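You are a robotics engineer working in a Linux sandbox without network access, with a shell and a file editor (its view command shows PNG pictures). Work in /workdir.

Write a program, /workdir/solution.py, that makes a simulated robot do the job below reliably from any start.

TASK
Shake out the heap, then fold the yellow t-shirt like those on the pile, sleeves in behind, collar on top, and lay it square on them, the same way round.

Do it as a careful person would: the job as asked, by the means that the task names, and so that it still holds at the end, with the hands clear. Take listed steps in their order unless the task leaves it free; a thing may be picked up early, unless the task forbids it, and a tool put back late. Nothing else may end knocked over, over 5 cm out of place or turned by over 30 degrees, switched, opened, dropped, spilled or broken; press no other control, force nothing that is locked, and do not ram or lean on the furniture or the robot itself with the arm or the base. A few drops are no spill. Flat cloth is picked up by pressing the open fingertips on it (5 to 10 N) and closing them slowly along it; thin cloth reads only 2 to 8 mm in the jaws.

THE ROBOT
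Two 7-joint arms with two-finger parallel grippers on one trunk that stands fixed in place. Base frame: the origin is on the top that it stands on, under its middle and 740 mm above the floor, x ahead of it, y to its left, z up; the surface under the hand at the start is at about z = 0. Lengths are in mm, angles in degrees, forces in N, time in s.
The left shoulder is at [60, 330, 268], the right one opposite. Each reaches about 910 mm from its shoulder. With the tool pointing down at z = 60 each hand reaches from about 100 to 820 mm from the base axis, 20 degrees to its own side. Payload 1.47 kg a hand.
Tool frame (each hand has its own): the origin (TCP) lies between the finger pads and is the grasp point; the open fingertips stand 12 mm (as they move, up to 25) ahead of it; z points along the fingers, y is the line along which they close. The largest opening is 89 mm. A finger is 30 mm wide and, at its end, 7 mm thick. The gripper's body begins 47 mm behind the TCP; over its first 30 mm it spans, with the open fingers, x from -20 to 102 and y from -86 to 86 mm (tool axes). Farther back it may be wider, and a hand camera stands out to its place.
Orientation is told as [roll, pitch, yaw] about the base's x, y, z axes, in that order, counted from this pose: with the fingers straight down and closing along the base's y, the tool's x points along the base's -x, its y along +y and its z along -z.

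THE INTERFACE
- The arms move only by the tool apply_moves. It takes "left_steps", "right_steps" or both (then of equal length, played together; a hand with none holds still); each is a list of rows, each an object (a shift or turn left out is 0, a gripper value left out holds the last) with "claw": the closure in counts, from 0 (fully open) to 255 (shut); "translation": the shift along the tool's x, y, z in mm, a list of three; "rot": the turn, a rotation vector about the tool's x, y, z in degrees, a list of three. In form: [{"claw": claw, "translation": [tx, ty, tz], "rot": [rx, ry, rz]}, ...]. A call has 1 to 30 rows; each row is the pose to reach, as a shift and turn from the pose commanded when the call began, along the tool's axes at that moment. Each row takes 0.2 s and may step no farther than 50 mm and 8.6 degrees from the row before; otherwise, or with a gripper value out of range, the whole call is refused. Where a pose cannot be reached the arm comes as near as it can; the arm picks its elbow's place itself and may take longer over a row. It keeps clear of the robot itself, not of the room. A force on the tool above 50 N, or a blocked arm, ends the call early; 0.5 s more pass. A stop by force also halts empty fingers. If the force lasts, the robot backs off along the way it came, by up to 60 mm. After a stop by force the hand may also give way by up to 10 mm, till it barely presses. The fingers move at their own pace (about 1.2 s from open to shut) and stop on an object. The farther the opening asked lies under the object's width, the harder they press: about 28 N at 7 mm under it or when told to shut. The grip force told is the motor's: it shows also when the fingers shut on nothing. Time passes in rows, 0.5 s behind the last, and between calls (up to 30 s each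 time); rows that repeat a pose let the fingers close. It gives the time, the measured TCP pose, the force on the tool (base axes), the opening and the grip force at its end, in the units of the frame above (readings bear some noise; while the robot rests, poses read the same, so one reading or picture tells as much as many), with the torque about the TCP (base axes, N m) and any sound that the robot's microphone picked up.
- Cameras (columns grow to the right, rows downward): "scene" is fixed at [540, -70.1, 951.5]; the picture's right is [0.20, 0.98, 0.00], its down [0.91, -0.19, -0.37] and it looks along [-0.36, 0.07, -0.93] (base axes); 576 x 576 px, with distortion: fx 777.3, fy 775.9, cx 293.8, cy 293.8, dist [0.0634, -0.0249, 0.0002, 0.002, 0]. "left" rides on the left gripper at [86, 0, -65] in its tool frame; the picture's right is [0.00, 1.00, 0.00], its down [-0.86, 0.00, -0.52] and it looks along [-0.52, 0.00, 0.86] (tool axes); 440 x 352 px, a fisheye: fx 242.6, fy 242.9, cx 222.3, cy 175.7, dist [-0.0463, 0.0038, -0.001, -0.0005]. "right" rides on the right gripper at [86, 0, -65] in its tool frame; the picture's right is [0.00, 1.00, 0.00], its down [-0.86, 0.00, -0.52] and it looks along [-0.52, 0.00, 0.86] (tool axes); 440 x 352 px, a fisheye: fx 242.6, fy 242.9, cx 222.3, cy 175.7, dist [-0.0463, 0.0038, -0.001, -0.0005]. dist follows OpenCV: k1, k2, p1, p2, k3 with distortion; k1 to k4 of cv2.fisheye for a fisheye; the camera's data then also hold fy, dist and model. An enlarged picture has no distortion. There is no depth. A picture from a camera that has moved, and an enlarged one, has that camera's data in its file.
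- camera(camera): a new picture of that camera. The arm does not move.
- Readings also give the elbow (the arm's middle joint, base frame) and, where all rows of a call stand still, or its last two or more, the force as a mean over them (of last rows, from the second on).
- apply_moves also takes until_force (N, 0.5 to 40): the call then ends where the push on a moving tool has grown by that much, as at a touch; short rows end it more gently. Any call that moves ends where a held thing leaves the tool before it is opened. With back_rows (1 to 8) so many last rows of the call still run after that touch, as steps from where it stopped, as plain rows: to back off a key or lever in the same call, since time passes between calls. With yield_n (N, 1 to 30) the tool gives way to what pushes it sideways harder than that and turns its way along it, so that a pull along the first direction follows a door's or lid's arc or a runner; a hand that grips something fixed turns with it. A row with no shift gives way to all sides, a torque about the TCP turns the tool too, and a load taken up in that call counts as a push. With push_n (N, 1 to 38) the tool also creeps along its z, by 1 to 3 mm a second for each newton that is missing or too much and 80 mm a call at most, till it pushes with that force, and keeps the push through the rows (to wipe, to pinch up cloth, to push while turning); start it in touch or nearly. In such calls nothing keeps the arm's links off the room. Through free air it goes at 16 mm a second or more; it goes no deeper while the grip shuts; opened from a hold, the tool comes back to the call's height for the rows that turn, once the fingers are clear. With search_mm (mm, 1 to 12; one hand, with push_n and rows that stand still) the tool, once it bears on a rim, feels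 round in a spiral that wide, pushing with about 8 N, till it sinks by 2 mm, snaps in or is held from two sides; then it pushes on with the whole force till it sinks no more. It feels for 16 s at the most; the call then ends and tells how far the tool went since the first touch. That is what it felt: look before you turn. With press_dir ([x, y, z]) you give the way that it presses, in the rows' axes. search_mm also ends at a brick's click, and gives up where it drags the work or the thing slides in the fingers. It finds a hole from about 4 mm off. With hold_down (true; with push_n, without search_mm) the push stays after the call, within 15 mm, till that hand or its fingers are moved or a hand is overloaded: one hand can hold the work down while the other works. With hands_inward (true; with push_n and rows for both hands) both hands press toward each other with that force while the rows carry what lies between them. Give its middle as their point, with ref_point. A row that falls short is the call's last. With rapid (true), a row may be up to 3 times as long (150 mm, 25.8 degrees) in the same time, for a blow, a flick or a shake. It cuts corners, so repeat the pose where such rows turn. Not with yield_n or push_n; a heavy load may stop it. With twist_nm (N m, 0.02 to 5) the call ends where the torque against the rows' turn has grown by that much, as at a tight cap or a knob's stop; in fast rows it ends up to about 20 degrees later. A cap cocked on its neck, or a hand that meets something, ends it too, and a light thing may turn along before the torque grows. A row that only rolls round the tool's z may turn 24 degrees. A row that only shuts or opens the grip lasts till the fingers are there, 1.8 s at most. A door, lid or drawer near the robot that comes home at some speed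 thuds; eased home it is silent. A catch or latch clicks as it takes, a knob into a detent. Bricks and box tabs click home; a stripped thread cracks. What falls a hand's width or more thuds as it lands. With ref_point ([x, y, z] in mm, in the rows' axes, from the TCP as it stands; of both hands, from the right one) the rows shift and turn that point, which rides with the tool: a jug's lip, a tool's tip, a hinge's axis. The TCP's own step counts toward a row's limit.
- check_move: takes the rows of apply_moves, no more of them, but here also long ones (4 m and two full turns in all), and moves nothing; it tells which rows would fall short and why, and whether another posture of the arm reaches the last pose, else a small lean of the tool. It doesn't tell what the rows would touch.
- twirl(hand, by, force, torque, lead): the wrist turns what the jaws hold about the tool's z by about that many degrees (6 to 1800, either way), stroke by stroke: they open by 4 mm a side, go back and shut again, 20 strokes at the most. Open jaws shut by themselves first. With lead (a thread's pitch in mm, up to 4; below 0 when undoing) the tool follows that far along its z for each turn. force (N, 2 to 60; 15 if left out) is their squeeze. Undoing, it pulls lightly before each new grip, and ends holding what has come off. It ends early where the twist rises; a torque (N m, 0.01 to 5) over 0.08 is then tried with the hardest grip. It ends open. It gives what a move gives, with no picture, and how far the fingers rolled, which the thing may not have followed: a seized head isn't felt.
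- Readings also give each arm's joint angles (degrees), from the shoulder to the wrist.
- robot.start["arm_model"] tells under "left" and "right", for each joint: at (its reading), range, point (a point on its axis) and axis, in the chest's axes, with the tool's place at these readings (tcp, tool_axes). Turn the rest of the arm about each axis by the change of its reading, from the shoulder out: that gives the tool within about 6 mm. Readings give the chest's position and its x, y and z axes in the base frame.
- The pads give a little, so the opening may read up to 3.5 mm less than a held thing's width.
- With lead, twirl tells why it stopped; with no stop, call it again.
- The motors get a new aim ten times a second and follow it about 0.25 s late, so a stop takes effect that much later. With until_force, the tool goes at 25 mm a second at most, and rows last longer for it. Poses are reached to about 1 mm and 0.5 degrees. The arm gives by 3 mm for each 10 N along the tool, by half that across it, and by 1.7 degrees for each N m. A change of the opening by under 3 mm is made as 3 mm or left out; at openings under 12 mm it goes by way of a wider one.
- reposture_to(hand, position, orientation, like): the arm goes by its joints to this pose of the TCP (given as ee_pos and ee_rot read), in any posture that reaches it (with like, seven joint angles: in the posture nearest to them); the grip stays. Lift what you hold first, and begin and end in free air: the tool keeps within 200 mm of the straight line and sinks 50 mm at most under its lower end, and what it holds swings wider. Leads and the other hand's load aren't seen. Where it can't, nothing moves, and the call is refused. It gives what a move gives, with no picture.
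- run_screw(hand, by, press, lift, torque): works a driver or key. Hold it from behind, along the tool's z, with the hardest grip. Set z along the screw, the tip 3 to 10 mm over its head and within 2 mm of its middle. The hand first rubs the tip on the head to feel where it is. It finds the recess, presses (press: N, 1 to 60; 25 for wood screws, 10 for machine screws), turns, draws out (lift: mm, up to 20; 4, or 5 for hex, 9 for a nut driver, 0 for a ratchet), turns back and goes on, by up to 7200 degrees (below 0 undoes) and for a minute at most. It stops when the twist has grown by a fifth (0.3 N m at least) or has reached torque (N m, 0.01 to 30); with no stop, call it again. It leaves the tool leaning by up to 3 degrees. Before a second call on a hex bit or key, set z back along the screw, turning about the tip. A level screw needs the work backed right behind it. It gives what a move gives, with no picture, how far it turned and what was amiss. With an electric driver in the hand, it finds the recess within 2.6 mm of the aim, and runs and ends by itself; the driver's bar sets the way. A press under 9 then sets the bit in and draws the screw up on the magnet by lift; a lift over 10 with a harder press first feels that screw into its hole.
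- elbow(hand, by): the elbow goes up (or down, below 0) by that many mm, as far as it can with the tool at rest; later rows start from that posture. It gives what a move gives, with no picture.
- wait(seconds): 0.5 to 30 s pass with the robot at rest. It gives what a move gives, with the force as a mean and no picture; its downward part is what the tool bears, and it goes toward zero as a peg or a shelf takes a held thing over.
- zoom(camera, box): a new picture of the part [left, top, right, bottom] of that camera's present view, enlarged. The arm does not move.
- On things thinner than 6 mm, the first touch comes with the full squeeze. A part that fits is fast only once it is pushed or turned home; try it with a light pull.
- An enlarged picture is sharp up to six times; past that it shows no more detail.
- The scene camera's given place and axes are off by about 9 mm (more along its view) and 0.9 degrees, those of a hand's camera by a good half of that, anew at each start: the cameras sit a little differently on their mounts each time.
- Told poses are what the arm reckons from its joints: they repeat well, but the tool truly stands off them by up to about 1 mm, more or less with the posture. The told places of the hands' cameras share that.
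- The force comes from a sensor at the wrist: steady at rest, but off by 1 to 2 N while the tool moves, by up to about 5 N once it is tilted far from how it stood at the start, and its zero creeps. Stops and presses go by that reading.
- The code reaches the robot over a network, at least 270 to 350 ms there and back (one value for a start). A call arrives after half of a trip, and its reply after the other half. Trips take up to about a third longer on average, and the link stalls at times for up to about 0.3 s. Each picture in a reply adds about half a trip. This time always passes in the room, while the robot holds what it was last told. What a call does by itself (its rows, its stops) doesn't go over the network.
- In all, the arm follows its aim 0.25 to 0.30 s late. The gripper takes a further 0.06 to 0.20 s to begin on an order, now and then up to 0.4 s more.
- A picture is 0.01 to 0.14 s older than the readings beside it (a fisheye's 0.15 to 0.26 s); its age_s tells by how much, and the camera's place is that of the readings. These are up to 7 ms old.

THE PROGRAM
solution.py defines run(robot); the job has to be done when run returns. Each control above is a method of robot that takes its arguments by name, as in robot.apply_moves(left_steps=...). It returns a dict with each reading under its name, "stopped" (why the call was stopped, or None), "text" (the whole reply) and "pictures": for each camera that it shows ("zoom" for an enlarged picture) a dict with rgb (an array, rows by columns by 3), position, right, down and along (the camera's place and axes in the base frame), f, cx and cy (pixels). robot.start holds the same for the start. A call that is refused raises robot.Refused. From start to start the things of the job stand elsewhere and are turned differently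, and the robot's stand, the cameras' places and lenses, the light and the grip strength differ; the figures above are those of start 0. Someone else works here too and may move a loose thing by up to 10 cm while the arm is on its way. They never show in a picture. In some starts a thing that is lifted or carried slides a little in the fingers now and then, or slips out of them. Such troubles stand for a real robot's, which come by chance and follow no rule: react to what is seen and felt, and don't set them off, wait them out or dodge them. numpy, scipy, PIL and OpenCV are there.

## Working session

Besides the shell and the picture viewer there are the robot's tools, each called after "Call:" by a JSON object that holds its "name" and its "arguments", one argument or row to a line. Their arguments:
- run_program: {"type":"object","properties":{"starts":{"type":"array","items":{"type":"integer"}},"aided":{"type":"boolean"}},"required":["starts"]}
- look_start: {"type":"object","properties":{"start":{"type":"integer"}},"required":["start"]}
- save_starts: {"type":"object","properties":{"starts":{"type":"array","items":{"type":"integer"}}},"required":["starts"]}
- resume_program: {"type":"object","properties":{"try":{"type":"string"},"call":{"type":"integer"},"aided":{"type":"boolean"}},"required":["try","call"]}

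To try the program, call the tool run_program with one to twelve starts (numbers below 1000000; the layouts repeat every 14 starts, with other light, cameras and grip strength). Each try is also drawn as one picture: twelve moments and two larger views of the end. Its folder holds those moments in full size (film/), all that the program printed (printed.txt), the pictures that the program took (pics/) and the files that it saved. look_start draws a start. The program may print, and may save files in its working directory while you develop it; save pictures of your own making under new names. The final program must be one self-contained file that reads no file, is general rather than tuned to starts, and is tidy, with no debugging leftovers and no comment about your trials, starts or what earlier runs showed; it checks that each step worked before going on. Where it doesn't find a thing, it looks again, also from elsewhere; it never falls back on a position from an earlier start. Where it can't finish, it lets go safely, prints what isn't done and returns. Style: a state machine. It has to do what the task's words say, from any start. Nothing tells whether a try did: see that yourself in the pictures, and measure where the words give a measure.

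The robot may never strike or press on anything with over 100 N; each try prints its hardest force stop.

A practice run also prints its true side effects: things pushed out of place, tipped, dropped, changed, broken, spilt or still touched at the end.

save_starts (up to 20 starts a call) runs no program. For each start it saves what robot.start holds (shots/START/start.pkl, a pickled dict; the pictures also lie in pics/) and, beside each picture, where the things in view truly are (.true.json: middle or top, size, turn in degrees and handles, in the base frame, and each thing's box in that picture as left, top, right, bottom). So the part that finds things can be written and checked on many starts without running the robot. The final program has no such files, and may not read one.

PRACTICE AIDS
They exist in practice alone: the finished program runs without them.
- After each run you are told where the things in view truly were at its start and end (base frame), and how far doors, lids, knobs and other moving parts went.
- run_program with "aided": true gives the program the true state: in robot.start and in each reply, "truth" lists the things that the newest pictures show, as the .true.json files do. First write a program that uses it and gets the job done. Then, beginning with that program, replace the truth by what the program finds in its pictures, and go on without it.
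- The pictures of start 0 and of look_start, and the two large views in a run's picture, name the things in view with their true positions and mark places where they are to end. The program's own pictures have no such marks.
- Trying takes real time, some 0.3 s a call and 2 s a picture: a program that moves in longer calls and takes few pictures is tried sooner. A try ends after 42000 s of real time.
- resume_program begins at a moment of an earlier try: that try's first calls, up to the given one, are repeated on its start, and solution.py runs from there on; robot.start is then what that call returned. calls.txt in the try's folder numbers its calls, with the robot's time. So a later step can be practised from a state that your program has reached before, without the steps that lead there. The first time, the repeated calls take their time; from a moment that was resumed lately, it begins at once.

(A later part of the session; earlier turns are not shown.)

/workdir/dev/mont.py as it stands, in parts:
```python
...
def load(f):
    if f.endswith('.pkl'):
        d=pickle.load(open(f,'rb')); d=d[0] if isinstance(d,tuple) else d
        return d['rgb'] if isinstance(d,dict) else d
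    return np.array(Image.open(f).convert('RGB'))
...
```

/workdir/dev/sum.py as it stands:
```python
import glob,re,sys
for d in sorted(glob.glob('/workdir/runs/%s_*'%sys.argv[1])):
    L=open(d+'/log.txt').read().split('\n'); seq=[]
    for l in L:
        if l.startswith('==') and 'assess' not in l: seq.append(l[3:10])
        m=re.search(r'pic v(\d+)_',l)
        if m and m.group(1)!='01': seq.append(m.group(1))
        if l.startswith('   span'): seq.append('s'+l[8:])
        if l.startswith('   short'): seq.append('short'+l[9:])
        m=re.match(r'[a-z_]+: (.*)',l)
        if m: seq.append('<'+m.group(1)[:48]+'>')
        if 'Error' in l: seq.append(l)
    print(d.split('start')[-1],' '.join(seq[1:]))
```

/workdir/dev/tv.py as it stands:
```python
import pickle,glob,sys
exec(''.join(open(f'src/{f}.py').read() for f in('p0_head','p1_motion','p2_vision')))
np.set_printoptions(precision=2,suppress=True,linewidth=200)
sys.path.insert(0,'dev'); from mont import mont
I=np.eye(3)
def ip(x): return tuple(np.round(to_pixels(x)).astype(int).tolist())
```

Call:
{"name": "run_program", "arguments": {
  "starts": [126,127,128,129,130,132,133,134,135,136,137,138],
  "aided": true
}}

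```text
start 126: the program ran to its end; ended at 321 s after 96 calls; force stops 0; side effects: none; picture: runs/016_start126/film.png
truly, at the start (base frame, mm): yellow t-shirt middle [383.0, -8.0, 30.0], its own corners (two of the hem, then the upper outer ends) [[449.0, 39.0, 2.0], [368.0, 19.0, 4.0], [325.0, 56.0, 1.0], [487.0, -22.0, 1.0]], the middle of its top edge [301.0, -69.0, 9.0], 18% lying open; folded red t-shirt middle [475.0, -272.0, 31.0], turned 140.0 degrees; black thumb nut middle [671.0, -287.0, 7.0], turned 45.0 degrees; black thumb nut middle [713.0, -244.0, 7.0], turned 45.0 degrees; folded grey t-shirt middle [479.0, -277.0, 10.0], turned 138.0 degrees; jaw cover middle [769.0, -405.0, 21.0], turned 135.0 degrees; spare sealer middle [705.0, -469.0, 56.0], turned 135.0 degrees; burnt element middle [800.0, -374.0, 19.0], turned 135.0 degrees; new element middle [831.0, -343.0, 19.0], turned 135.0 degrees; strip rest middle [800.0, -374.0, 8.0], turned 135.0 degrees; scrap tray middle [613.0, -533.0, 13.0], turned 135.0 degrees; spare sealer arm middle [847.0, -611.0, 245.0], turned to 115.0 degrees (shut 0.0, open 115.0)
truly, at the end (base frame, mm): yellow t-shirt middle [284.0, 62.0, 5.0], its own corners (two of the hem, then the upper outer ends) [[120.0, 183.0, 9.0], [101.0, 251.0, 6.0], [423.0, 161.0, -101.0], [327.0, -75.0, 34.0]], the middle of its top edge [444.0, -51.0, 2.0], 58% lying open; black thumb nut middle [713.0, -244.0, 7.0], turned 45.0 degrees; black thumb nut middle [671.0, -287.0, 7.0], turned 45.0 degrees; folded red t-shirt middle [475.0, -272.0, 31.0], turned 140.0 degrees; folded grey t-shirt middle [479.0, -277.0, 10.0], turned 138.0 degrees; new element middle [831.0, -343.0, 19.0], turned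 135.0 degrees
truly, parts that move: spare sealer arm turns from 0 (shut) to 115 (open) degrees: 115 at the start, 115 to 115 on the way, 115 at the end

start 127: the program ran to its end; ended at 349 s after 103 calls; force stops 0; side effects: none; picture: runs/016_start127/film.png
truly, at the start (base frame, mm): yellow t-shirt middle [369.0, -226.0, 30.0], its own corners (two of the hem, then the upper outer ends) [[445.0, -251.0, 2.0], [382.0, -198.0, 4.0], [386.0, -141.0, 1.0], [418.0, -319.0, 1.0]], the middle of its top edge [271.0, -195.0, 9.0], 18% lying open; folded red t-shirt middle [256.0, -484.0, 31.0], turned 87.0 degrees; black thumb nut middle [372.0, -627.0, 7.0], turned 0.0 degrees; folded grey t-shirt middle [259.0, -485.0, 10.0], turned 84.0 degrees; black thumb nut middle [432.0, -627.0, 7.0], turned 0.0 degrees; jaw cover middle [358.0, -780.0, 21.0], turned 90.0 degrees; burnt element middle [402.0, -780.0, 19.0], turned 90.0 degrees; new element middle [446.0, -780.0, 19.0], turned 90.0 degrees; strip rest middle [402.0, -780.0, 8.0], turned 90.0 degrees; spare sealer middle [267.0, -780.0, 56.0], turned 90.0 degrees; scrap tray middle [157.0, -760.0, 13.0], turned 90.0 degrees
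truly, at the end (base frame, mm): yellow t-shirt middle [280.0, 25.0, 6.0], its own corners (two of the hem, then the upper outer ends) [[217.0, -203.0, 7.0], [350.0, -246.0, 11.0], [530.0, 111.0, -17.0], [238.0, 176.0, 6.0]], the middle of its top edge [278.0, 243.0, 2.0], 72% lying open; folded red t-shirt middle [256.0, -484.0, 31.0], turned 87.0 degrees; folded grey t-shirt middle [259.0, -485.0, 10.0], turned 84.0 degrees; black thumb nut middle [432.0, -627.0, 7.0], turned 0.0 degrees; black thumb nut middle [372.0, -627.0, 7.0], turned 0.0 degrees
truly, parts that move: spare sealer arm turns from 0 (shut) to 115 (open) degrees: 115 at the start, 115 to 115 on the way, 115 at the end

start 128: the program ran to its end; ended at 300 s after 90 calls; force stops 0; side effects: none; picture: runs/016_start128/film.png
truly, at the start (base frame, mm): yellow t-shirt middle [387.0, -166.0, 30.0], its own corners (two of the hem, then the upper outer ends) [[466.0, -177.0, 2.0], [395.0, -136.0, 4.0], [389.0, -79.0, 1.0], [452.0, -248.0, 1.0]], the middle of its top edge [285.0, -152.0, 9.0], 18% lying open; folded red t-shirt middle [281.0, -434.0, 31.0], turned 89.0 degrees; folded grey t-shirt middle [284.0, -436.0, 10.0], turned 86.0 degrees; black thumb nut middle [372.0, -577.0, 7.0], turned 0.0 degrees; black thumb nut middle [432.0, -577.0, 7.0], turned 0.0 degrees; spare sealer middle [267.0, -730.0, 56.0], turned 90.0 degrees; jaw cover middle [358.0, -730.0, 21.0], turned 90.0 degrees; scrap tray middle [157.0, -710.0, 13.0], turned 90.0 degrees; burnt element middle [402.0, -730.0, 19.0], turned 90.0 degrees; strip rest middle [402.0, -730.0, 8.0], turned 90.0 degrees
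truly, at the end (base frame, mm): yellow t-shirt middle [290.0, -436.0, 57.0], its own corners (two of the hem, then the upper outer ends) [[192.0, -475.0, 46.0], [200.0, -362.0, 43.0], [224.0, -397.0, 68.0], [266.0, -477.0, 50.0]], the middle of its top edge [161.0, -435.0, 39.0], 26% lying open; folded red t-shirt middle [281.0, -434.0, 31.0], turned 89.0 degrees; folded grey t-shirt middle [284.0, -436.0, 10.0], turned 86.0 degrees; black thumb nut middle [372.0, -577.0, 7.0], turned 0.0 degrees; black thumb nut middle [432.0, -577.0, 7.0], turned 0.0 degrees; white sample pot middle [437.0, 595.0, 20.0], turned 90.0 degrees; red sample pot middle [352.0, 595.0, 20.0], turned 90.0 degrees
truly, parts that move: spare sealer arm turns from 0 (shut) to 115 (open) degrees: 115 at the start, 115 to 115 on the way, 115 at the end

start 129: the program ran to its end; ended at 308 s after 92 calls; force stops 0; side effects: none; picture: runs/016_start129/film.png
truly, at the start (base frame, mm): yellow t-shirt middle [359.0, -59.0, 30.0], its own corners (two of the hem, then the upper outer ends) [[440.0, -55.0, 2.0], [361.0, -28.0, 4.0], [345.0, 27.0, 1.0], [439.0, -127.0, 1.0]], the middle of its top edge [257.0, -65.0, 9.0], 18% lying open; folded red t-shirt middle [281.0, -333.0, 31.0], turned 89.0 degrees; folded grey t-shirt middle [284.0, -336.0, 10.0], turned 87.0 degrees; black thumb nut middle [372.0, -477.0, 7.0], turned 0.0 degrees; black thumb nut middle [432.0, -477.0, 7.0], turned 0.0 degrees
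truly, at the end (base frame, mm): yellow t-shirt middle [268.0, 74.0, 5.0], its own corners (two of the hem, then the upper outer ends) [[435.0, -169.0, 2.0], [214.0, -192.0, 10.0], [202.0, 190.0, 5.0], [492.0, 220.0, 1.0]], the middle of its top edge [217.0, 288.0, 2.0], 77% lying open; black thumb nut middle [432.0, -477.0, 7.0], turned 0.0 degrees; folded red t-shirt middle [281.0, -333.0, 31.0], turned 89.0 degrees; black thumb nut middle [372.0, -477.0, 7.0], turned 0.0 degrees; folded grey t-shirt middle [284.0, -336.0, 10.0], turned 87.0 degrees; new element middle [446.0, -630.0, 19.0], turned 90.0 degrees; burnt element middle [402.0, -630.0, 19.0], turned 90.0 degrees

start 130: the program ran to its end; ended at 321 s after 95 calls; force stops 0; side effects: none; picture: runs/016_start130/film.png
truly, at the start (base frame, mm): yellow t-shirt middle [360.0, -55.0, 30.0], its own corners (two of the hem, then the upper outer ends) [[441.0, -52.0, 2.0], [363.0, -24.0, 4.0], [348.0, 31.0, 1.0], [439.0, -125.0, 1.0]], the middle of its top edge [258.0, -59.0, 9.0], 18% lying open; folded red t-shirt middle [285.0, -330.0, 31.0], turned 96.0 degrees; folded grey t-shirt middle [284.0, -338.0, 10.0], turned 94.0 degrees; black thumb nut middle [372.0, -477.0, 7.0], turned 0.0 degrees; black thumb nut middle [432.0, -477.0, 7.0], turned 0.0 degrees
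truly, at the end (base frame, mm): yellow t-shirt middle [380.0, 47.0, 0.0], its own corners (two of the hem, then the upper outer ends) [[155.0, -74.0, 2.0], [154.0, 107.0, 4.0], [527.0, 91.0, -3.0], [511.0, -102.0, -36.0]], the middle of its top edge [516.0, 58.0, -87.0], 62% lying open; black thumb nut middle [432.0, -477.0, 7.0], turned 0.0 degrees; folded red t-shirt middle [291.0, -335.0, 31.0], turned 99.0 degrees; black thumb nut middle [372.0, -477.0, 7.0], turned 0.0 degrees; folded grey t-shirt middle [284.0, -339.0, 10.0], turned 94.0 degrees; new element middle [446.0, -630.0, 19.0], turned 90.0 degrees; burnt element middle [402.0, -630.0, 19.0], turned 90.0 degrees
truly, parts that move: spare sealer arm turns from 0 (shut) to 115 (open) degrees: 115 at the start, 115 to 115 on the way, 115 at the end

start 132: the program ran to its end; ended at 306 s after 86 calls; force stops 0; side effects: none; picture: runs/016_start132/film.png
truly, at the start (base frame, mm): yellow t-shirt middle [313.0, -166.0, 30.0], its own corners (two of the hem, then the upper outer ends) [[394.0, -167.0, 2.0], [317.0, -135.0, 4.0], [304.0, -80.0, 1.0], [389.0, -239.0, 1.0]], the middle of its top edge [211.0, -166.0, 9.0], 18% lying open; folded red t-shirt middle [264.0, -434.0, 31.0], turned 86.0 degrees; folded grey t-shirt middle [266.0, -433.0, 10.0], turned 83.0 degrees; black thumb nut middle [372.0, -577.0, 7.0], turned 0.0 degrees; black thumb nut middle [432.0, -577.0, 7.0], turned 0.0 degrees; spare sealer middle [267.0, -730.0, 56.0], turned 90.0 degrees; jaw cover middle [358.0, -730.0, 21.0], turned 90.0 degrees; scrap tray middle [157.0, -710.0, 13.0], turned 90.0 degrees; burnt element middle [402.0, -730.0, 19.0], turned 90.0 degrees; strip rest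 middle [402.0, -730.0, 8.0], turned 90.0 degrees
truly, at the end (base frame, mm): yellow t-shirt middle [249.0, 8.0, 11.0], its own corners (two of the hem, then the upper outer ends) [[374.0, -238.0, 2.0], [496.0, 86.0, 11.0], [175.0, 227.0, 3.0], [234.0, -183.0, 5.0]], the middle of its top edge [225.0, 93.0, 13.0], 60% lying open; folded red t-shirt middle [264.0, -434.0, 31.0], turned 86.0 degrees; black thumb nut middle [432.0, -577.0, 7.0], turned 0.0 degrees; folded grey t-shirt middle [266.0, -433.0, 10.0], turned 83.0 degrees; black thumb nut middle [372.0, -577.0, 7.0], turned 0.0 degrees
truly, parts that move: spare sealer arm turns from 0 (shut) to 115 (open) degrees: 115 at the start, 115 to 115 on the way, 115 at the end

start 133: the program ran to its end; ended at 343 s after 107 calls; force stops 0; side effects: none; picture: runs/016_start133/film.png
truly, at the start (base frame, mm): yellow t-shirt middle [311.0, -318.0, 30.0], its own corners (two of the hem, then the upper outer ends) [[392.0, -326.0, 2.0], [318.0, -288.0, 4.0], [309.0, -232.0, 1.0], [381.0, -397.0, 1.0]], the middle of its top edge [210.0, -311.0, 9.0], 18% lying open; folded red t-shirt middle [172.0, -569.0, 31.0], turned 98.0 degrees; black thumb nut middle [382.0, -727.0, 7.0], turned 0.0 degrees; folded grey t-shirt middle [172.0, -578.0, 10.0], turned 95.0 degrees; black thumb nut middle [322.0, -727.0, 7.0], turned 0.0 degrees
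truly, at the end (base frame, mm): yellow t-shirt middle [198.0, -70.0, 18.0], its own corners (two of the hem, then the upper outer ends) [[156.0, -10.0, 5.0], [173.0, 189.0, 13.0], [329.0, -6.0, 9.0], [184.0, -191.0, 4.0]], the middle of its top edge [216.0, -201.0, 5.0], 37% lying open
truly, parts that move: spare sealer arm turns from 0 (shut) to 115 (open) degrees: 115 at the start, 115 to 115 on the way, 115 at the end

start 134: the program ran to its end; ended at 320 s after 95 calls; force stops 0; side effects: none; picture: runs/016_start134/film.png
truly, at the start (base frame, mm): yellow t-shirt middle [269.0, -308.0, 30.0], its own corners (two of the hem, then the upper outer ends) [[341.0, -344.0, 2.0], [286.0, -282.0, 4.0], [298.0, -227.0, 1.0], [305.0, -407.0, 1.0]], the middle of its top edge [177.0, -263.0, 9.0], 18% lying open; folded red t-shirt middle [198.0, -584.0, 31.0], turned 89.0 degrees; folded grey t-shirt middle [201.0, -586.0, 10.0], turned 86.0 degrees; black thumb nut middle [382.0, -727.0, 7.0], turned 0.0 degrees; black thumb nut middle [322.0, -727.0, 7.0], turned 0.0 degrees
truly, at the end (base frame, mm): yellow t-shirt middle [236.0, 59.0, 5.0], its own corners (two of the hem, then the upper outer ends) [[186.0, -215.0, 17.0], [417.0, -174.0, 2.0], [455.0, 219.0, 5.0], [147.0, 177.0, 5.0]], the middle of its top edge [170.0, 275.0, 2.0], 78% lying open; folded red t-shirt middle [198.0, -584.0, 31.0], turned 89.0 degrees

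start 135: the program ran to its end; ended at 306 s after 92 calls; force stops 0; side effects: none; picture: runs/016_start135/film.png
truly, at the start (base frame, mm): yellow t-shirt middle [305.0, -163.0, 30.0], its own corners (two of the hem, then the upper outer ends) [[384.0, -176.0, 2.0], [313.0, -133.0, 4.0], [308.0, -76.0, 1.0], [369.0, -246.0, 1.0]], the middle of its top edge [204.0, -148.0, 9.0], 18% lying open; folded red t-shirt middle [279.0, -434.0, 31.0], turned 91.0 degrees; black thumb nut middle [372.0, -577.0, 7.0], turned 0.0 degrees; black thumb nut middle [432.0, -577.0, 7.0], turned 0.0 degrees; folded grey t-shirt middle [282.0, -438.0, 10.0], turned 89.0 degrees; jaw cover middle [358.0, -730.0, 21.0], turned 90.0 degrees; burnt element middle [402.0, -730.0, 19.0], turned 90.0 degrees; spare sealer middle [267.0, -730.0, 56.0], turned 90.0 degrees; new element middle [446.0, -730.0, 19.0], turned 90.0 degrees; strip rest middle [402.0, -730.0, 8.0], turned 90.0 degrees; spare sealer arm middle [267.0, -931.0, 245.0], turned to 115.0 degrees (shut 0.0, open 115.0); scrap tray middle [157.0, -710.0, 13.0], turned 90.0 degrees
truly, at the end (base frame, mm): yellow t-shirt middle [293.0, -438.0, 55.0], its own corners (two of the hem, then the upper outer ends) [[199.0, -514.0, 46.0], [208.0, -377.0, 46.0], [227.0, -383.0, 69.0], [249.0, -495.0, 51.0]], the middle of its top edge [158.0, -442.0, 40.0], 28% lying open; folded red t-shirt middle [279.0, -434.0, 31.0], turned 91.0 degrees; folded grey t-shirt middle [282.0, -438.0, 10.0], turned 89.0 degrees; black thumb nut middle [372.0, -577.0, 7.0], turned 0.0 degrees; black thumb nut middle [432.0, -577.0, 7.0], turned 0.0 degrees; white sample pot middle [437.0, 595.0, 20.0], turned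 90.0 degrees; red sample pot middle [352.0, 595.0, 20.0], turned 90.0 degrees
truly, parts that move: spare sealer arm turns from 0 (shut) to 115 (open) degrees: 115 at the start, 115 to 115 on the way, 115 at the end

start 136: the program ran to its end; ended at 303 s after 88 calls; force stops 0; side effects: none; picture: runs/016_start136/film.png
truly, at the start (base frame, mm): yellow t-shirt middle [344.0, -24.0, 30.0], its own corners (two of the hem, then the upper outer ends) [[425.0, -24.0, 2.0], [348.0, 7.0, 4.0], [335.0, 62.0, 1.0], [420.0, -97.0, 1.0]], the middle of its top edge [242.0, -25.0, 9.0], 18% lying open; black thumb nut middle [432.0, -477.0, 7.0], turned 0.0 degrees; black thumb nut middle [372.0, -477.0, 7.0], turned 0.0 degrees; folded red t-shirt middle [296.0, -334.0, 31.0], turned 89.0 degrees; folded grey t-shirt middle [298.0, -336.0, 10.0], turned 86.0 degrees; new element middle [446.0, -630.0, 19.0], turned 90.0 degrees; burnt element middle [402.0, -630.0, 19.0], turned 90.0 degrees; jaw cover middle [358.0, -630.0, 21.0], turned 90.0 degrees; strip rest middle [402.0, -630.0, 8.0], turned 90.0 degrees; spare sealer middle [267.0, -630.0, 56.0], turned 90.0 degrees
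truly, at the end (base frame, mm): yellow t-shirt middle [272.0, 79.0, 5.0], its own corners (two of the hem, then the upper outer ends) [[219.0, -192.0, 18.0], [448.0, -155.0, 2.0], [492.0, 237.0, 5.0], [216.0, 210.0, 7.0]], the middle of its top edge [208.0, 292.0, 2.0], 78% lying open; black thumb nut middle [432.0, -477.0, 7.0], turned 0.0 degrees; folded red t-shirt middle [296.0, -338.0, 31.0], turned 90.0 degrees; black thumb nut middle [372.0, -477.0, 7.0], turned 0.0 degrees; folded grey t-shirt middle [298.0, -338.0, 10.0], turned 87.0 degrees; new element middle [446.0, -630.0, 19.0], turned 90.0 degrees; burnt element middle [402.0, -630.0, 19.0], turned 90.0 degrees

start 137: the program ran to its end; ended at 302 s after 91 calls; force stops 0; side effects: none; picture: runs/016_start137/film.png
truly, at the start (base frame, mm): yellow t-shirt middle [303.0, -295.0, 30.0], its own corners (two of the hem, then the upper outer ends) [[384.0, -302.0, 2.0], [310.0, -265.0, 4.0], [300.0, -209.0, 1.0], [374.0, -373.0, 1.0]], the middle of its top edge [202.0, -289.0, 9.0], 18% lying open; folded red t-shirt middle [216.0, -575.0, 31.0], turned 94.0 degrees; folded grey t-shirt middle [216.0, -581.0, 10.0], turned 92.0 degrees; black thumb nut middle [382.0, -727.0, 7.0], turned 0.0 degrees; black thumb nut middle [322.0, -727.0, 7.0], turned 0.0 degrees
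truly, at the end (base frame, mm): yellow t-shirt middle [246.0, 51.0, 5.0], its own corners (two of the hem, then the upper outer ends) [[408.0, -194.0, 2.0], [208.0, -209.0, 10.0], [170.0, 175.0, 5.0], [469.0, 197.0, -1.0]], the middle of its top edge [193.0, 266.0, 2.0], 77% lying open; folded red t-shirt middle [216.0, -575.0, 31.0], turned 94.0 degrees

start 138: the program ran to its end; ended at 304 s after 88 calls; force stops 0; side effects: none; picture: runs/016_start138/film.png
truly, at the start (base frame, mm): yellow t-shirt middle [386.0, -54.0, 30.0], its own corners (two of the hem, then the upper outer ends) [[464.0, -74.0, 2.0], [397.0, -25.0, 4.0], [397.0, 32.0, 1.0], [441.0, -142.0, 1.0]], the middle of its top edge [286.0, -29.0, 9.0], 18% lying open; folded red t-shirt middle [320.0, -339.0, 31.0], turned 82.0 degrees; folded grey t-shirt middle [323.0, -335.0, 10.0], turned 80.0 degrees; black thumb nut middle [372.0, -477.0, 7.0], turned 0.0 degrees; black thumb nut middle [432.0, -477.0, 7.0], turned 0.0 degrees
truly, at the end (base frame, mm): yellow t-shirt middle [197.0, 9.0, 17.0], its own corners (two of the hem, then the upper outer ends) [[207.0, 229.0, 8.0], [320.0, 10.0, 2.0], [198.0, -167.0, 1.0], [228.0, 13.0, 5.0]], the middle of its top edge [141.0, -117.0, 6.0], 32% lying open; folded red t-shirt middle [320.0, -339.0, 31.0], turned 82.0 degrees; black thumb nut middle [432.0, -477.0, 7.0], turned 0.0 degrees; folded grey t-shirt middle [323.0, -335.0, 10.0], turned 80.0 degrees; black thumb nut middle [372.0, -477.0, 7.0], turned 0.0 degrees; new element middle [446.0, -630.0, 19.0], turned 90.0 degrees; burnt element middle [402.0, -630.0, 19.0], turned 90.0 degrees
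truly, parts that move: spare sealer arm turns from 0 (shut) to 115 (open) degrees: 115 at the start, 115 to 115 on the way, 115 at the end
```

```bash
cd /workdir; python3 dev/sum.py 016; for d in runs/016_*; do echo $d; grep -E 'cross|drag end' $d/log.txt | cut -c1-170; done
```

```text
126 02 spread 03 shake_o s323 04 take_ed shake_o <stopped in row 11 (right hand): the held thing l> let_go 05 spread 06 shake_o s471 07 take_ed spread 08 shake_o s450 09 take_ed spread 10 shake_o s437 11 take_ed shake_o s384 12
127 02 spread 03 shake_o s430 04 take_ed shake_o s521 05 take_ed shake_o s319 06 take_ed shake_o s320 07 take_ed shake_o s285 08 take_ed shake_o s318 09 take_ed shake_o s417 10 take_ed shake_o s310 take_sl 11 lay_and s398 12
128 02 spread 03 shake_o s345 04 take_ed shake_o s337 take_sl 05 lay_and s405 06 turn_ov lay_and s397 07 turn_ov lay_and s394 08 fold_fa 09 fold_in 10 carry 11 12 short20 inspect 13
129 02 spread 03 shake_o s318 04 take_ed shake_o s175 05 take_ed <stopped in row 5 (right hand): the held thing le> let_go 06 take_ed shake_o s418 07 take_ed shake_o s318 take_sl 08 lay_and s384 09 turn_ov lay_and s399 10 turn_ov lay_and s409 11
130 02 spread 03 shake_o s355 04 take_ed shake_o s320 take_sl 05 lay_and s403 06 turn_ov lay_and s405 07 turn_ov lay_and s398 08 turn_ov lay_and s394 09 turn_ov lay_and s398 10 take_ed shake_o s255 11
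132 02 spread 03 shake_o s356 04 take_ed shake_o s321 take_sl 05 lay_and s390 06 take_ed shake_o s341 07 take_ed shake_o s327 08 take_ed shake_o s318 09 take_ed shake_o s357 10
133 02 spread 03 shake_o s346 04 take_ed shake_o s526 05 take_ed shake_o s470 06 take_ed shake_o s315 take_sl 07 08 09 lay_and s394 10 turn_ov lay_and s395 11 take_ed <[151.9, -164.3, 198.4]> <[1.1, 7.5, 149.2]> <[0.1, 0.1, 0.5]> <[0.0, 0.0, -0.03]> <50.5> <0.1> <[81.0, 259.1, 556.0]> <an arm fell short> let_go 12 spread 13 shake_o s379 14
134 02 spread 03 shake_o s444 04 take_ed shake_o s509 05 take_ed shake_o s331 take_sl 06 07 lay_and s394 08 turn_ov lay_and s394 09 turn_ov lay_and s411 10 take_ed <[151.9, -165.0, 188.8]> <[0.9, 10.0, 146.4]> <[0.2, 0.0, 0.0]> <[0.01, 0.03, -0.01]> <50.0> <0.1> <[77.2, 260.1, 556.9]> <an arm fell short> let_go 11 take_ed <[406.7, -166.5, 48.3]> <[0.2, 0.0, 50.2]> <[-0.1, -0.2, 0.7]> <[0.04, -0.03, 0.0]> <50.0> <0.0> <[196.0, 153.1, 465.0]> <[> <an arm fell short> let_go 12
135 02 spread 03 shake_o s341 04 take_ed shake_o s332 take_sl 05 lay_and s393 06 turn_ov lay_and s390 07 turn_ov lay_and s407 08 fold_fa 09 fold_in 10 carry 11 12 short20 inspect 13
136 02 spread 03 shake_o s351 04 take_ed shake_o s333 take_sl 05 <the collar is not seen> let_go 06 take_ed shake_o s448 07 take_ed shake_o s506 08 take_ed shake_o s330 take_sl 09 lay_and s402 10 turn_ov lay_and s400 11
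137 02 spread 03 shake_o s330 04 take_ed shake_o s312 take_sl 05 06 07 lay_and s399 08 turn_ov lay_and s400 09 turn_ov lay_and s403 10 take_ed <[404.2, -179.3, 31.3]> <[-0.1, 0.1, 46.9]> <[-0.1, -0.2, 0.4]> <[0.03, -0.01, -0.01]> <50.0> <0.1> <[203.1, 145.1, 452.1]> <an arm fell short> let_go 11 take_ed <[402.8, -177.7, 30.1]> <[0.2, 0.0, 47.1]> <[0.1, 0.0, 0.0]> <[0.0, 0.01, -0.02]> <50.8> <0.1> <[203.1, 145.0, 452.1]> <[15> <an arm fell short> let_go 12 take_ed <[145.1, -201.3, 30.9]> <[-0.2, 8.1, 142.2]> <[0.0, 0.0, 0.1]> <[0.02, 0.0, -0.02]> <50.0> <0.2> <[107.0, 155.0, 504.2]> <an arm fell short> let_go 13
138 02 spread 03 shake_o s328 04 take_ed shake_o s169 05 take_ed shake_o s378 06 take_ed shake_o s327 07 take_ed shake_o s189 08 take_ed shake_o <the right hand holds no cloth> let_go 09 spread 10 shake_o s346 11
runs/016_start126
runs/016_start127
   drag end L [ 98. 199.] R [ 123. -199.] z 45 lead 25
   cross w 233 318 len 467 hemskew 1.8 taper 12.5 rough 15/1/2 beyond 61 ang -17.9 near 146 collar 108 line 160 errs [0, 0]
runs/016_start128
   drag end L [ 98. 202.] R [ 123. -203.] z 45 lead 25
   cross w 238 296 len 480 hemskew 0.8 taper 8.3 rough 5/2/1 beyond 84 ang -6.7 near 138 collar 97 line 160 errs [0, 0]
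   drag end L [ 98. 198.] R [ 123. -199.] z 45 lead 25
   cross w 288 288 len 485 hemskew 0.9 taper 0.1 rough 7/1/1 beyond 96 ang 3.0 near 140 collar 105 line 160 errs [16, 3]
   drag end L [114. 196.] R [ 126. -198.] z 45 lead 25
   cross w 286 276 len 489 hemskew 0.8 taper 1.4 rough 4/2/1 beyond 97 ang 3.7 near 144 collar 90 line 160 errs [34, 5]
   cross w 201 196 len 487 hemskew 2.3 taper 0.7 rough 7/2/4 beyond 3 ang 3.6 near 148 collar 92 line 160 errs [34, 5]
runs/016_start129
   drag end L [ 97. 210.] R [ 122. -174.] z 45 lead 25
   cross w 213 284 len 472 hemskew 2.2 taper 10.3 rough 12/3/1 beyond 78 ang -7.7 near 131 collar inf line 160 errs [0, 0]
   drag end L [ 97. 217.] R [ 122. -181.] z 45 lead 25
   cross w 291 278 len 485 hemskew 0.0 taper 1.9 rough 3/1/1 beyond 101 ang 5.1 near 145 collar 98 line 160 errs [21, -1]
   drag end L [118. 223.] R [ 121. -187.] z 45 lead 25
   cross w 292 279 len 487 hemskew 0.6 taper 1.9 rough 7/29/1 beyond 83 ang 4.3 near 143 collar 83 line 160 errs [21, -1]
runs/016_start130
   drag end L [ 97. 222.] R [ 122. -180.] z 45 lead 25
   cross w 200 271 len 479 hemskew 1.7 taper 10.2 rough 8/2/1 beyond 86 ang -7.4 near 137 collar inf line 160 errs [0, 0]
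   drag end L [ 97. 224.] R [ 122. -182.] z 45 lead 25
   cross w 281 288 len 483 hemskew 1.4 taper 1.1 rough 3/1/1 beyond 94 ang 0.7 near 151 collar 106 line 160 errs [9, 6]
   drag end L [106. 220.] R [ 128. -178.] z 45 lead 25
   cross w 291 261 len 487 hemskew 0.7 taper 4.1 rough 4/2/0 beyond 88 ang 7.2 near 139 collar 75 line 160 errs [40, 9]
   drag end L [137. 218.] R [ 131. -176.] z 45 lead 25
   cross w 300 282 len 481 hemskew 1.5 taper 2.5 rough 10/2/1 beyond 94 ang 4.4 near 153 collar 98 line 160 errs [40, 0]
   drag end L [137. 220.] R [ 122. -178.] z 45 lead 25
   cross w 281 290 len 485 hemskew 1.4 taper 1.3 rough 7/32/1 beyond 89 ang -0.9 near 145 collar 101 line 160 errs [40, 0]
runs/016_start132
   drag end L [ 98. 195.] R [ 123. -196.] z 45 lead 25
   cross w 216 298 len 421 hemskew 20.8 taper 12.3 rough 6/70/20 beyond 60 ang -9.9 near 137 collar inf line 160 errs [0, 0]
runs/016_start133
   drag end L [ 90. 197.] R [ 115. -198.] z 89 lead 25
   cross w 211 273 len 478 hemskew 0.9 taper 9.0 rough 11/5/4 beyond 78 ang -6.4 near 96 collar inf line 128 errs [0, 0]
   drag end L [ 90. 197.] R [ 115. -198.] z 89 lead 25
   cross w 300 288 len 485 hemskew 1.3 taper 1.7 rough 5/29/1 beyond 87 ang 3.7 near 106 collar 98 line 128 errs [0, 0]
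runs/016_start134
   drag end L [ 90. 197.] R [ 115. -197.] z 85 lead 25
   cross w 230 292 len 466 hemskew 2.2 taper 9.0 rough 5/4/10 beyond 71 ang -9.3 near 98 collar inf line 129 errs [0, 0]
   drag end L [ 90. 196.] R [ 115. -197.] z 85 lead 25
   cross w 291 303 len 489 hemskew 0.0 taper 1.8 rough 3/2/2 beyond 64 ang -0.6 near 109 collar 123 line 129 errs [1, 3]
   drag end L [ 90. 205.] R [ 118. -206.] z 84 lead 25
   cross w 302 276 len 490 hemskew 2.1 taper 3.5 rough 9/26/1 beyond 89 ang 5.9 near 105 collar 78 line 129 errs [1, 3]
   cross w 302 277 len 491 hemskew 2.3 taper 3.4 rough 9/27/1 beyond 88 ang 5.7 near 105 collar 78 line 129 errs [1, 3]
   cross w 302 277 len 490 hemskew 2.3 taper 3.4 rough 9/27/1 beyond 88 ang 5.8 near 105 collar 78 line 129 errs [1, 3]
runs/016_start135
   drag end L [ 97. 195.] R [ 122. -197.] z 45 lead 25
   cross w 246 291 len 469 hemskew 1.1 taper 6.4 rough 8/2/3 beyond 72 ang -3.4 near 130 collar 76 line 160 errs [0, 0]
   drag end L [ 97. 194.] R [ 122. -196.] z 45 lead 25
   cross w 287 307 len 486 hemskew 1.8 taper 2.7 rough 5/2/1 beyond 92 ang 0.3 near 141 collar 114 line 160 errs [6, 5]
   drag end L [103. 202.] R [ 127. -204.] z 45 lead 25
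   cross w 284 287 len 487 hemskew 0.5 taper 0.5 rough 6/2/1 beyond 95 ang 3.0 near 139 collar 98 line 160 errs [26, 12]
   cross w 199 192 len 488 hemskew 0.8 taper 1.0 rough 6/3/3 beyond 4 ang 4.1 near 141 collar 98 line 160 errs [26, 12]
runs/016_start136
   drag end L [ 97. 218.] R [ 122. -185.] z 45 lead 25
   cross w 239 277 len 482 hemskew 0.1 taper 5.4 rough 8/2/3 beyond 88 ang -2.3 near 134 collar 86 line 160 errs [0, 0]
   drag end L [ 97. 217.] R [ 122. -184.] z 45 lead 25
   cross w 291 274 len 490 hemskew 1.7 taper 2.4 rough 4/1/1 beyond 93 ang 6.1 near 144 collar 84 line 160 errs [23, -3]
runs/016_start137
   drag end L [ 90. 198.] R [ 115. -200.] z 87 lead 25
   cross w 211 279 len 475 hemskew 1.3 taper 9.8 rough 15/3/1 beyond 79 ang -7.7 near 102 collar 86 line 130 errs [0, 0]
   drag end L [ 90. 199.] R [ 115. -201.] z 87 lead 25
   cross w 303 269 len 490 hemskew 0.0 taper 4.7 rough 4/1/1 beyond 96 ang 6.1 near 108 collar 84 line 130 errs [24, -2]
   drag end L [ 91. 201.] R [  90. -202.] z 46 lead 25
   cross w 292 277 len 487 hemskew 0.0 taper 2.1 rough 8/26/1 beyond 88 ang 3.9 near 115 collar 85 line 130 errs [24, -2]
   cross w 292 276 len 487 hemskew 0.1 taper 2.3 rough 8/26/1 beyond 88 ang 4.0 near 116 collar 84 line 130 errs [24, -2]
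   cross w 292 276 len 486 hemskew 0.1 taper 2.2 rough 7/25/1 beyond 88 ang 4.0 near 115 collar 85 line 130 errs [24, -2]
runs/016_start138
```

```bash
cd /workdir && cat dev/views.py dev/after.py; ls runs/016_start128 runs/016_start128/film; python3 dev/views.py 4 400 runs/016_start128/v0[6-9]*.pkl runs/016_start128/v1[03]*.pkl runs/016_start135/v0[6-9]*.pkl runs/016_start135/v1[03]*.pkl
```

```text
"python3 dev/views.py COLS W files... : top-down maps of saved views"
exec(open('/workdir/dev/tv.py').read())
def topview(f,h=None,box=(560,20,330,-400)):
    d=pickle.load(open(f,'rb')); h=h or (50 if 'inspect' in f else 4)
    v=View(d['pic'],d['frame'],h); im=v.rgb.copy()
    T=d['truth'].get('yellow t-shirt')
    if T:
        for k,c in enumerate(T['own_corners']): cv2.circle(im,ip((d['frame']@c)[:2]),4,[(255,0,0),(255,0,255),(0,255,255),(0,0,255)][k],-1)
        cv2.circle(im,ip((d['frame']@T['neck'])[:2]),4,(255,255,255),-1)
    a=ip((box[0],box[2])); b=ip((box[1],box[3])); return im[a[1]:b[1],a[0]:b[0]]
if __name__=='__main__':
    fs=sys.argv[3:]
    mont([topview(f) for f in fs],[f.split('start')[-1].replace('.pkl','') for f in fs],int(sys.argv[1]),int(sys.argv[2]))
"python3 dev/after.py RUN state : the views that follow a state"
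import sys,glob,re
for d in sorted(glob.glob(f'/workdir/runs/{sys.argv[1]}_*')):
    want=False
    for l in open(d+'/log.txt'):
        if l.startswith('== '+sys.argv[2]): want=True
        if l.startswith('== let_go'): want=False
        m=re.search(r'pic (v\d+_\w+)',l)
        if m and want and m.group(1).split('_',1)[1] in ('assess','inspect'): print(d+'/'+m.group(1)+'.pkl'); want=False
runs/016_start128:
calls.txt
film
film.png
log.txt
pics
printed.txt
snap083_carry.jpg
snap085_carry.jpg
snap087_carry.jpg
solution.py
v01_survey.pkl
v02_assess.pkl
v03_spread.pkl
v04_assess.pkl
v05_take_sleeve.pkl
v06_assess.pkl
v07_assess.pkl
v08_assess.pkl
v09_assess.pkl
v10_assess.pkl
v11_carry.pkl
v12_carry.pkl
v13_inspect.pkl

runs/016_start128/film:
00_0s.png
01_19s.png
02_42s.png
03_68s.png
04_88s.png
05_110s.png
06_137s.png
07_165s.png
08_198s.png
09_240s.png
10_277s.png
11_300s.png
```

View /tmp/m0.png

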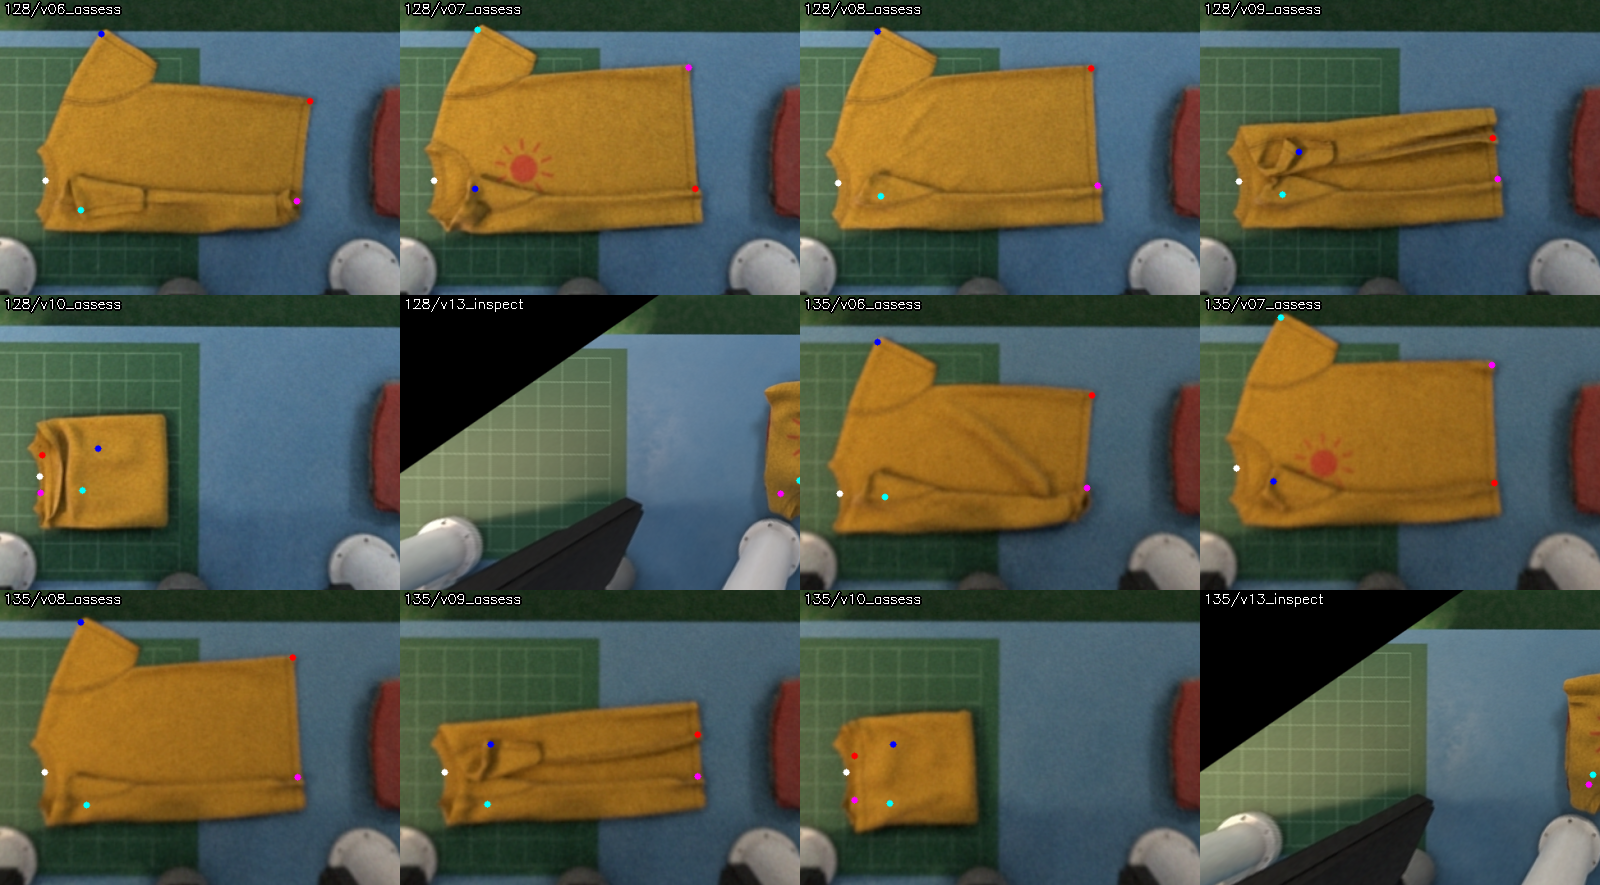

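```bash
cd /workdir && python3 - <<'E'
import pickle,cv2,numpy as np
ims=[]
for s in (128,135):
    d=pickle.load(open(f'runs/016_start{s}/v13_inspect.pkl','rb')); print(d['truth']['yellow t-shirt']); print(d['truth']['folded red t-shirt'])
    a=cv2.resize(d['pic']['rgb'][...,::-1],(600,600))
    f=cv2.imread(f'runs/016_start{s}/film.png'); print(f.shape)
    h=f.shape[0]; b=f[-int(h*0.42):]; b=cv2.resize(b,(int(b.shape[1]*600/b.shape[0]),600))
    ims.append(np.hstack([a,b]))
im=np.vstack(ims); cv2.imwrite('/tmp/m1.png',cv2.resize(im,None,fx=0.85,fy=0.85))
E
```

```text
{'name': 'yellow t-shirt', 'centre': [290.0, -436.0, 57.0], 'corners': [[386.0, -341.0, 79.0], [168.0, -343.0, 45.0], [167.0, -535.0, 52.0], [395.0, -522.0, 65.0]], 'top_z': 85.0, 'own_corners': [[192.0, -475.0, 46.0], [200.0, -362.0, 43.0], [224.0, -397.0, 68.0], [266.0, -477.0, 50.0]], 'lies_open': 0.26, 'neck': [161.0, -435.0, 39.0]}
{'name': 'folded red t-shirt', 'centre': [281.0, -434.0, 31.0], 'size': [215.0, 244.0, 21.0], 'yaw': 89.0, 'tilt': 0, 'foot_top_z': [21.0, 41.0]}
(1000, 1280, 3)
{'name': 'yellow t-shirt', 'centre': [293.0, -438.0, 55.0], 'corners': [[398.0, -341.0, 70.0], [172.0, -346.0, 51.0], [160.0, -532.0, 51.0], [399.0, -528.0, 68.0]], 'top_z': 83.0, 'own_corners': [[199.0, -514.0, 46.0], [208.0, -377.0, 46.0], [227.0, -383.0, 69.0], [249.0, -495.0, 51.0]], 'lies_open': 0.28, 'neck': [158.0, -442.0, 40.0]}
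{'name': 'folded red t-shirt', 'centre': [279.0, -434.0, 31.0], 'size': [215.0, 244.0, 21.0], 'yaw': 91.0, 'tilt': 0, 'foot_top_z': [21.0, 41.0]}
(1000, 1280, 3)
```

View /tmp/m1.png

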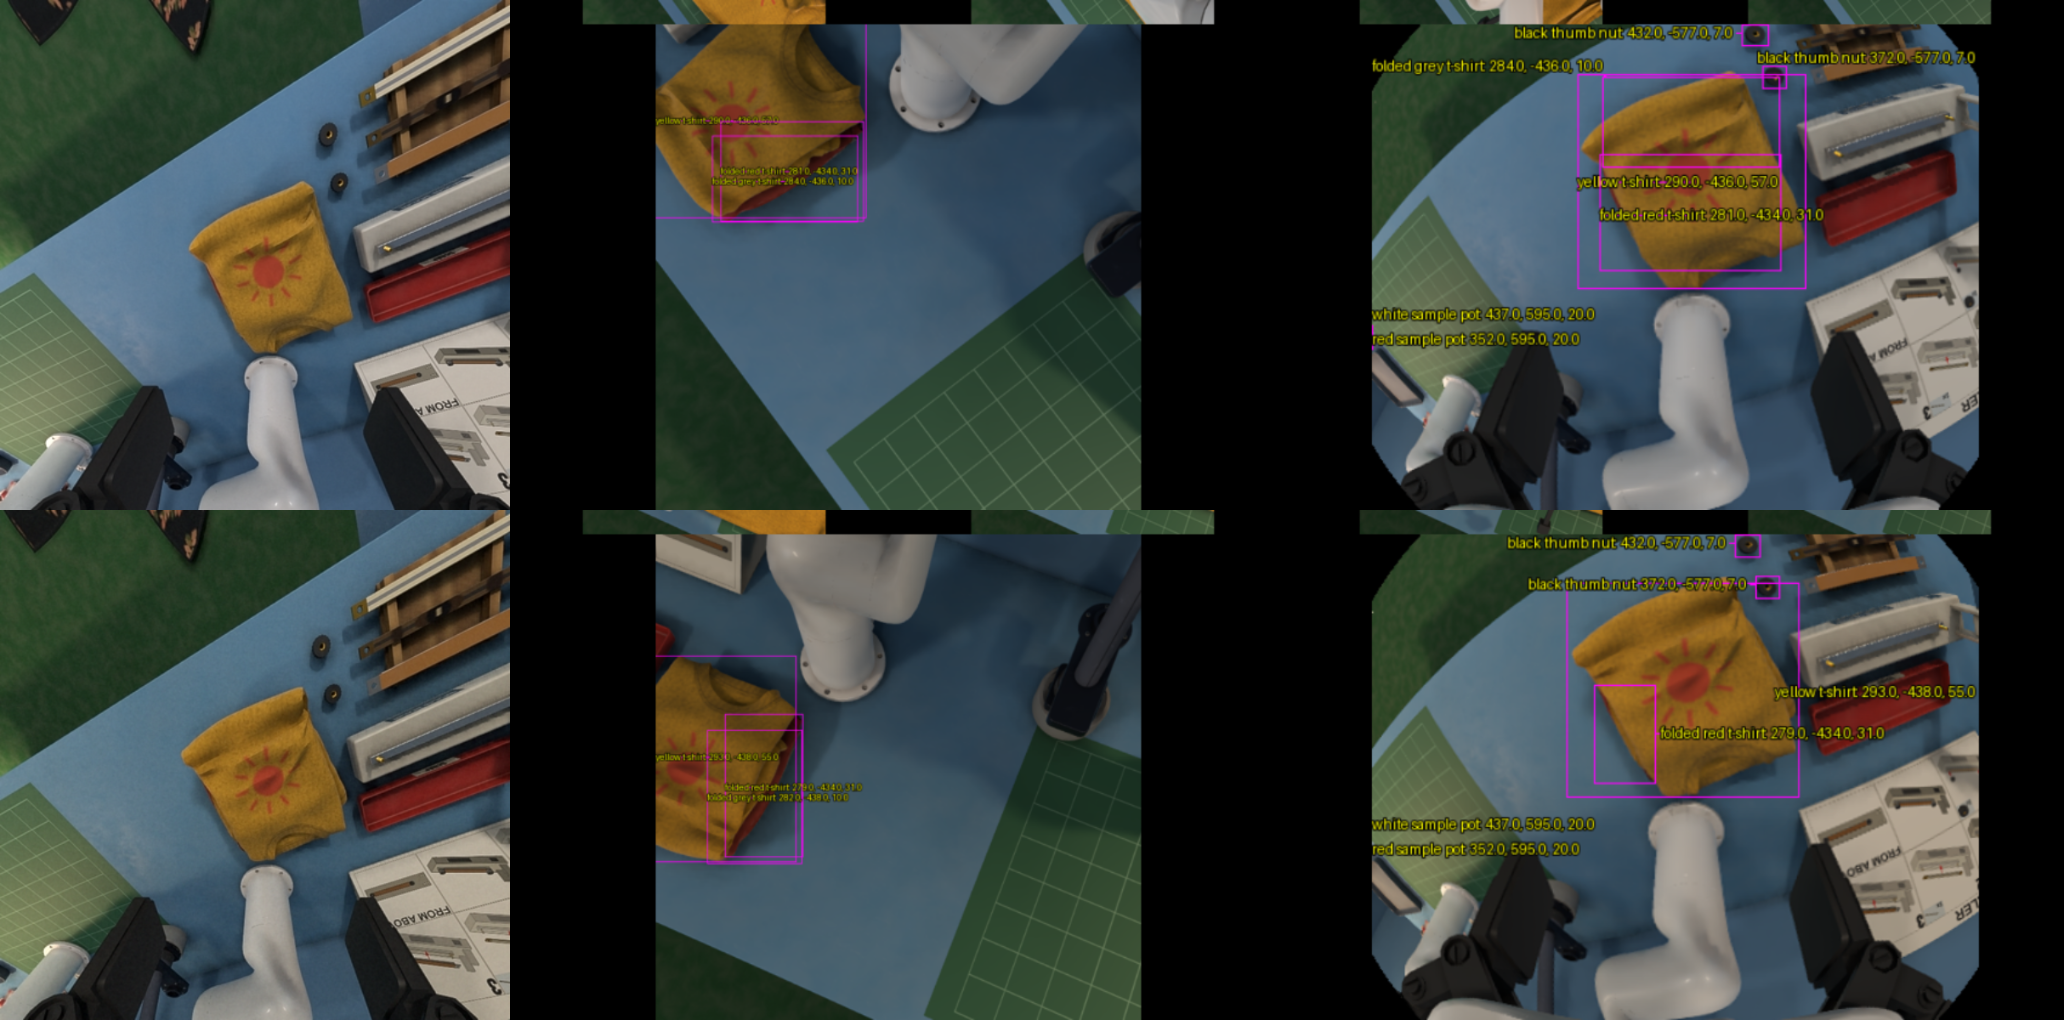

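```bash
cd /workdir && R=runs/016_start; python3 dev/views.py 6 330 ${R}127/v0[4-9]*.pkl ${R}127/v1*.pkl ${R}129/v0[4-79]*.pkl ${R}129/v1*.pkl ${R}130/v0[6-9]*.pkl ${R}130/v1*.pkl ${R}132/v0[5-9]*.pkl ${R}132/v1*.pkl
```

```text
(no output)
```

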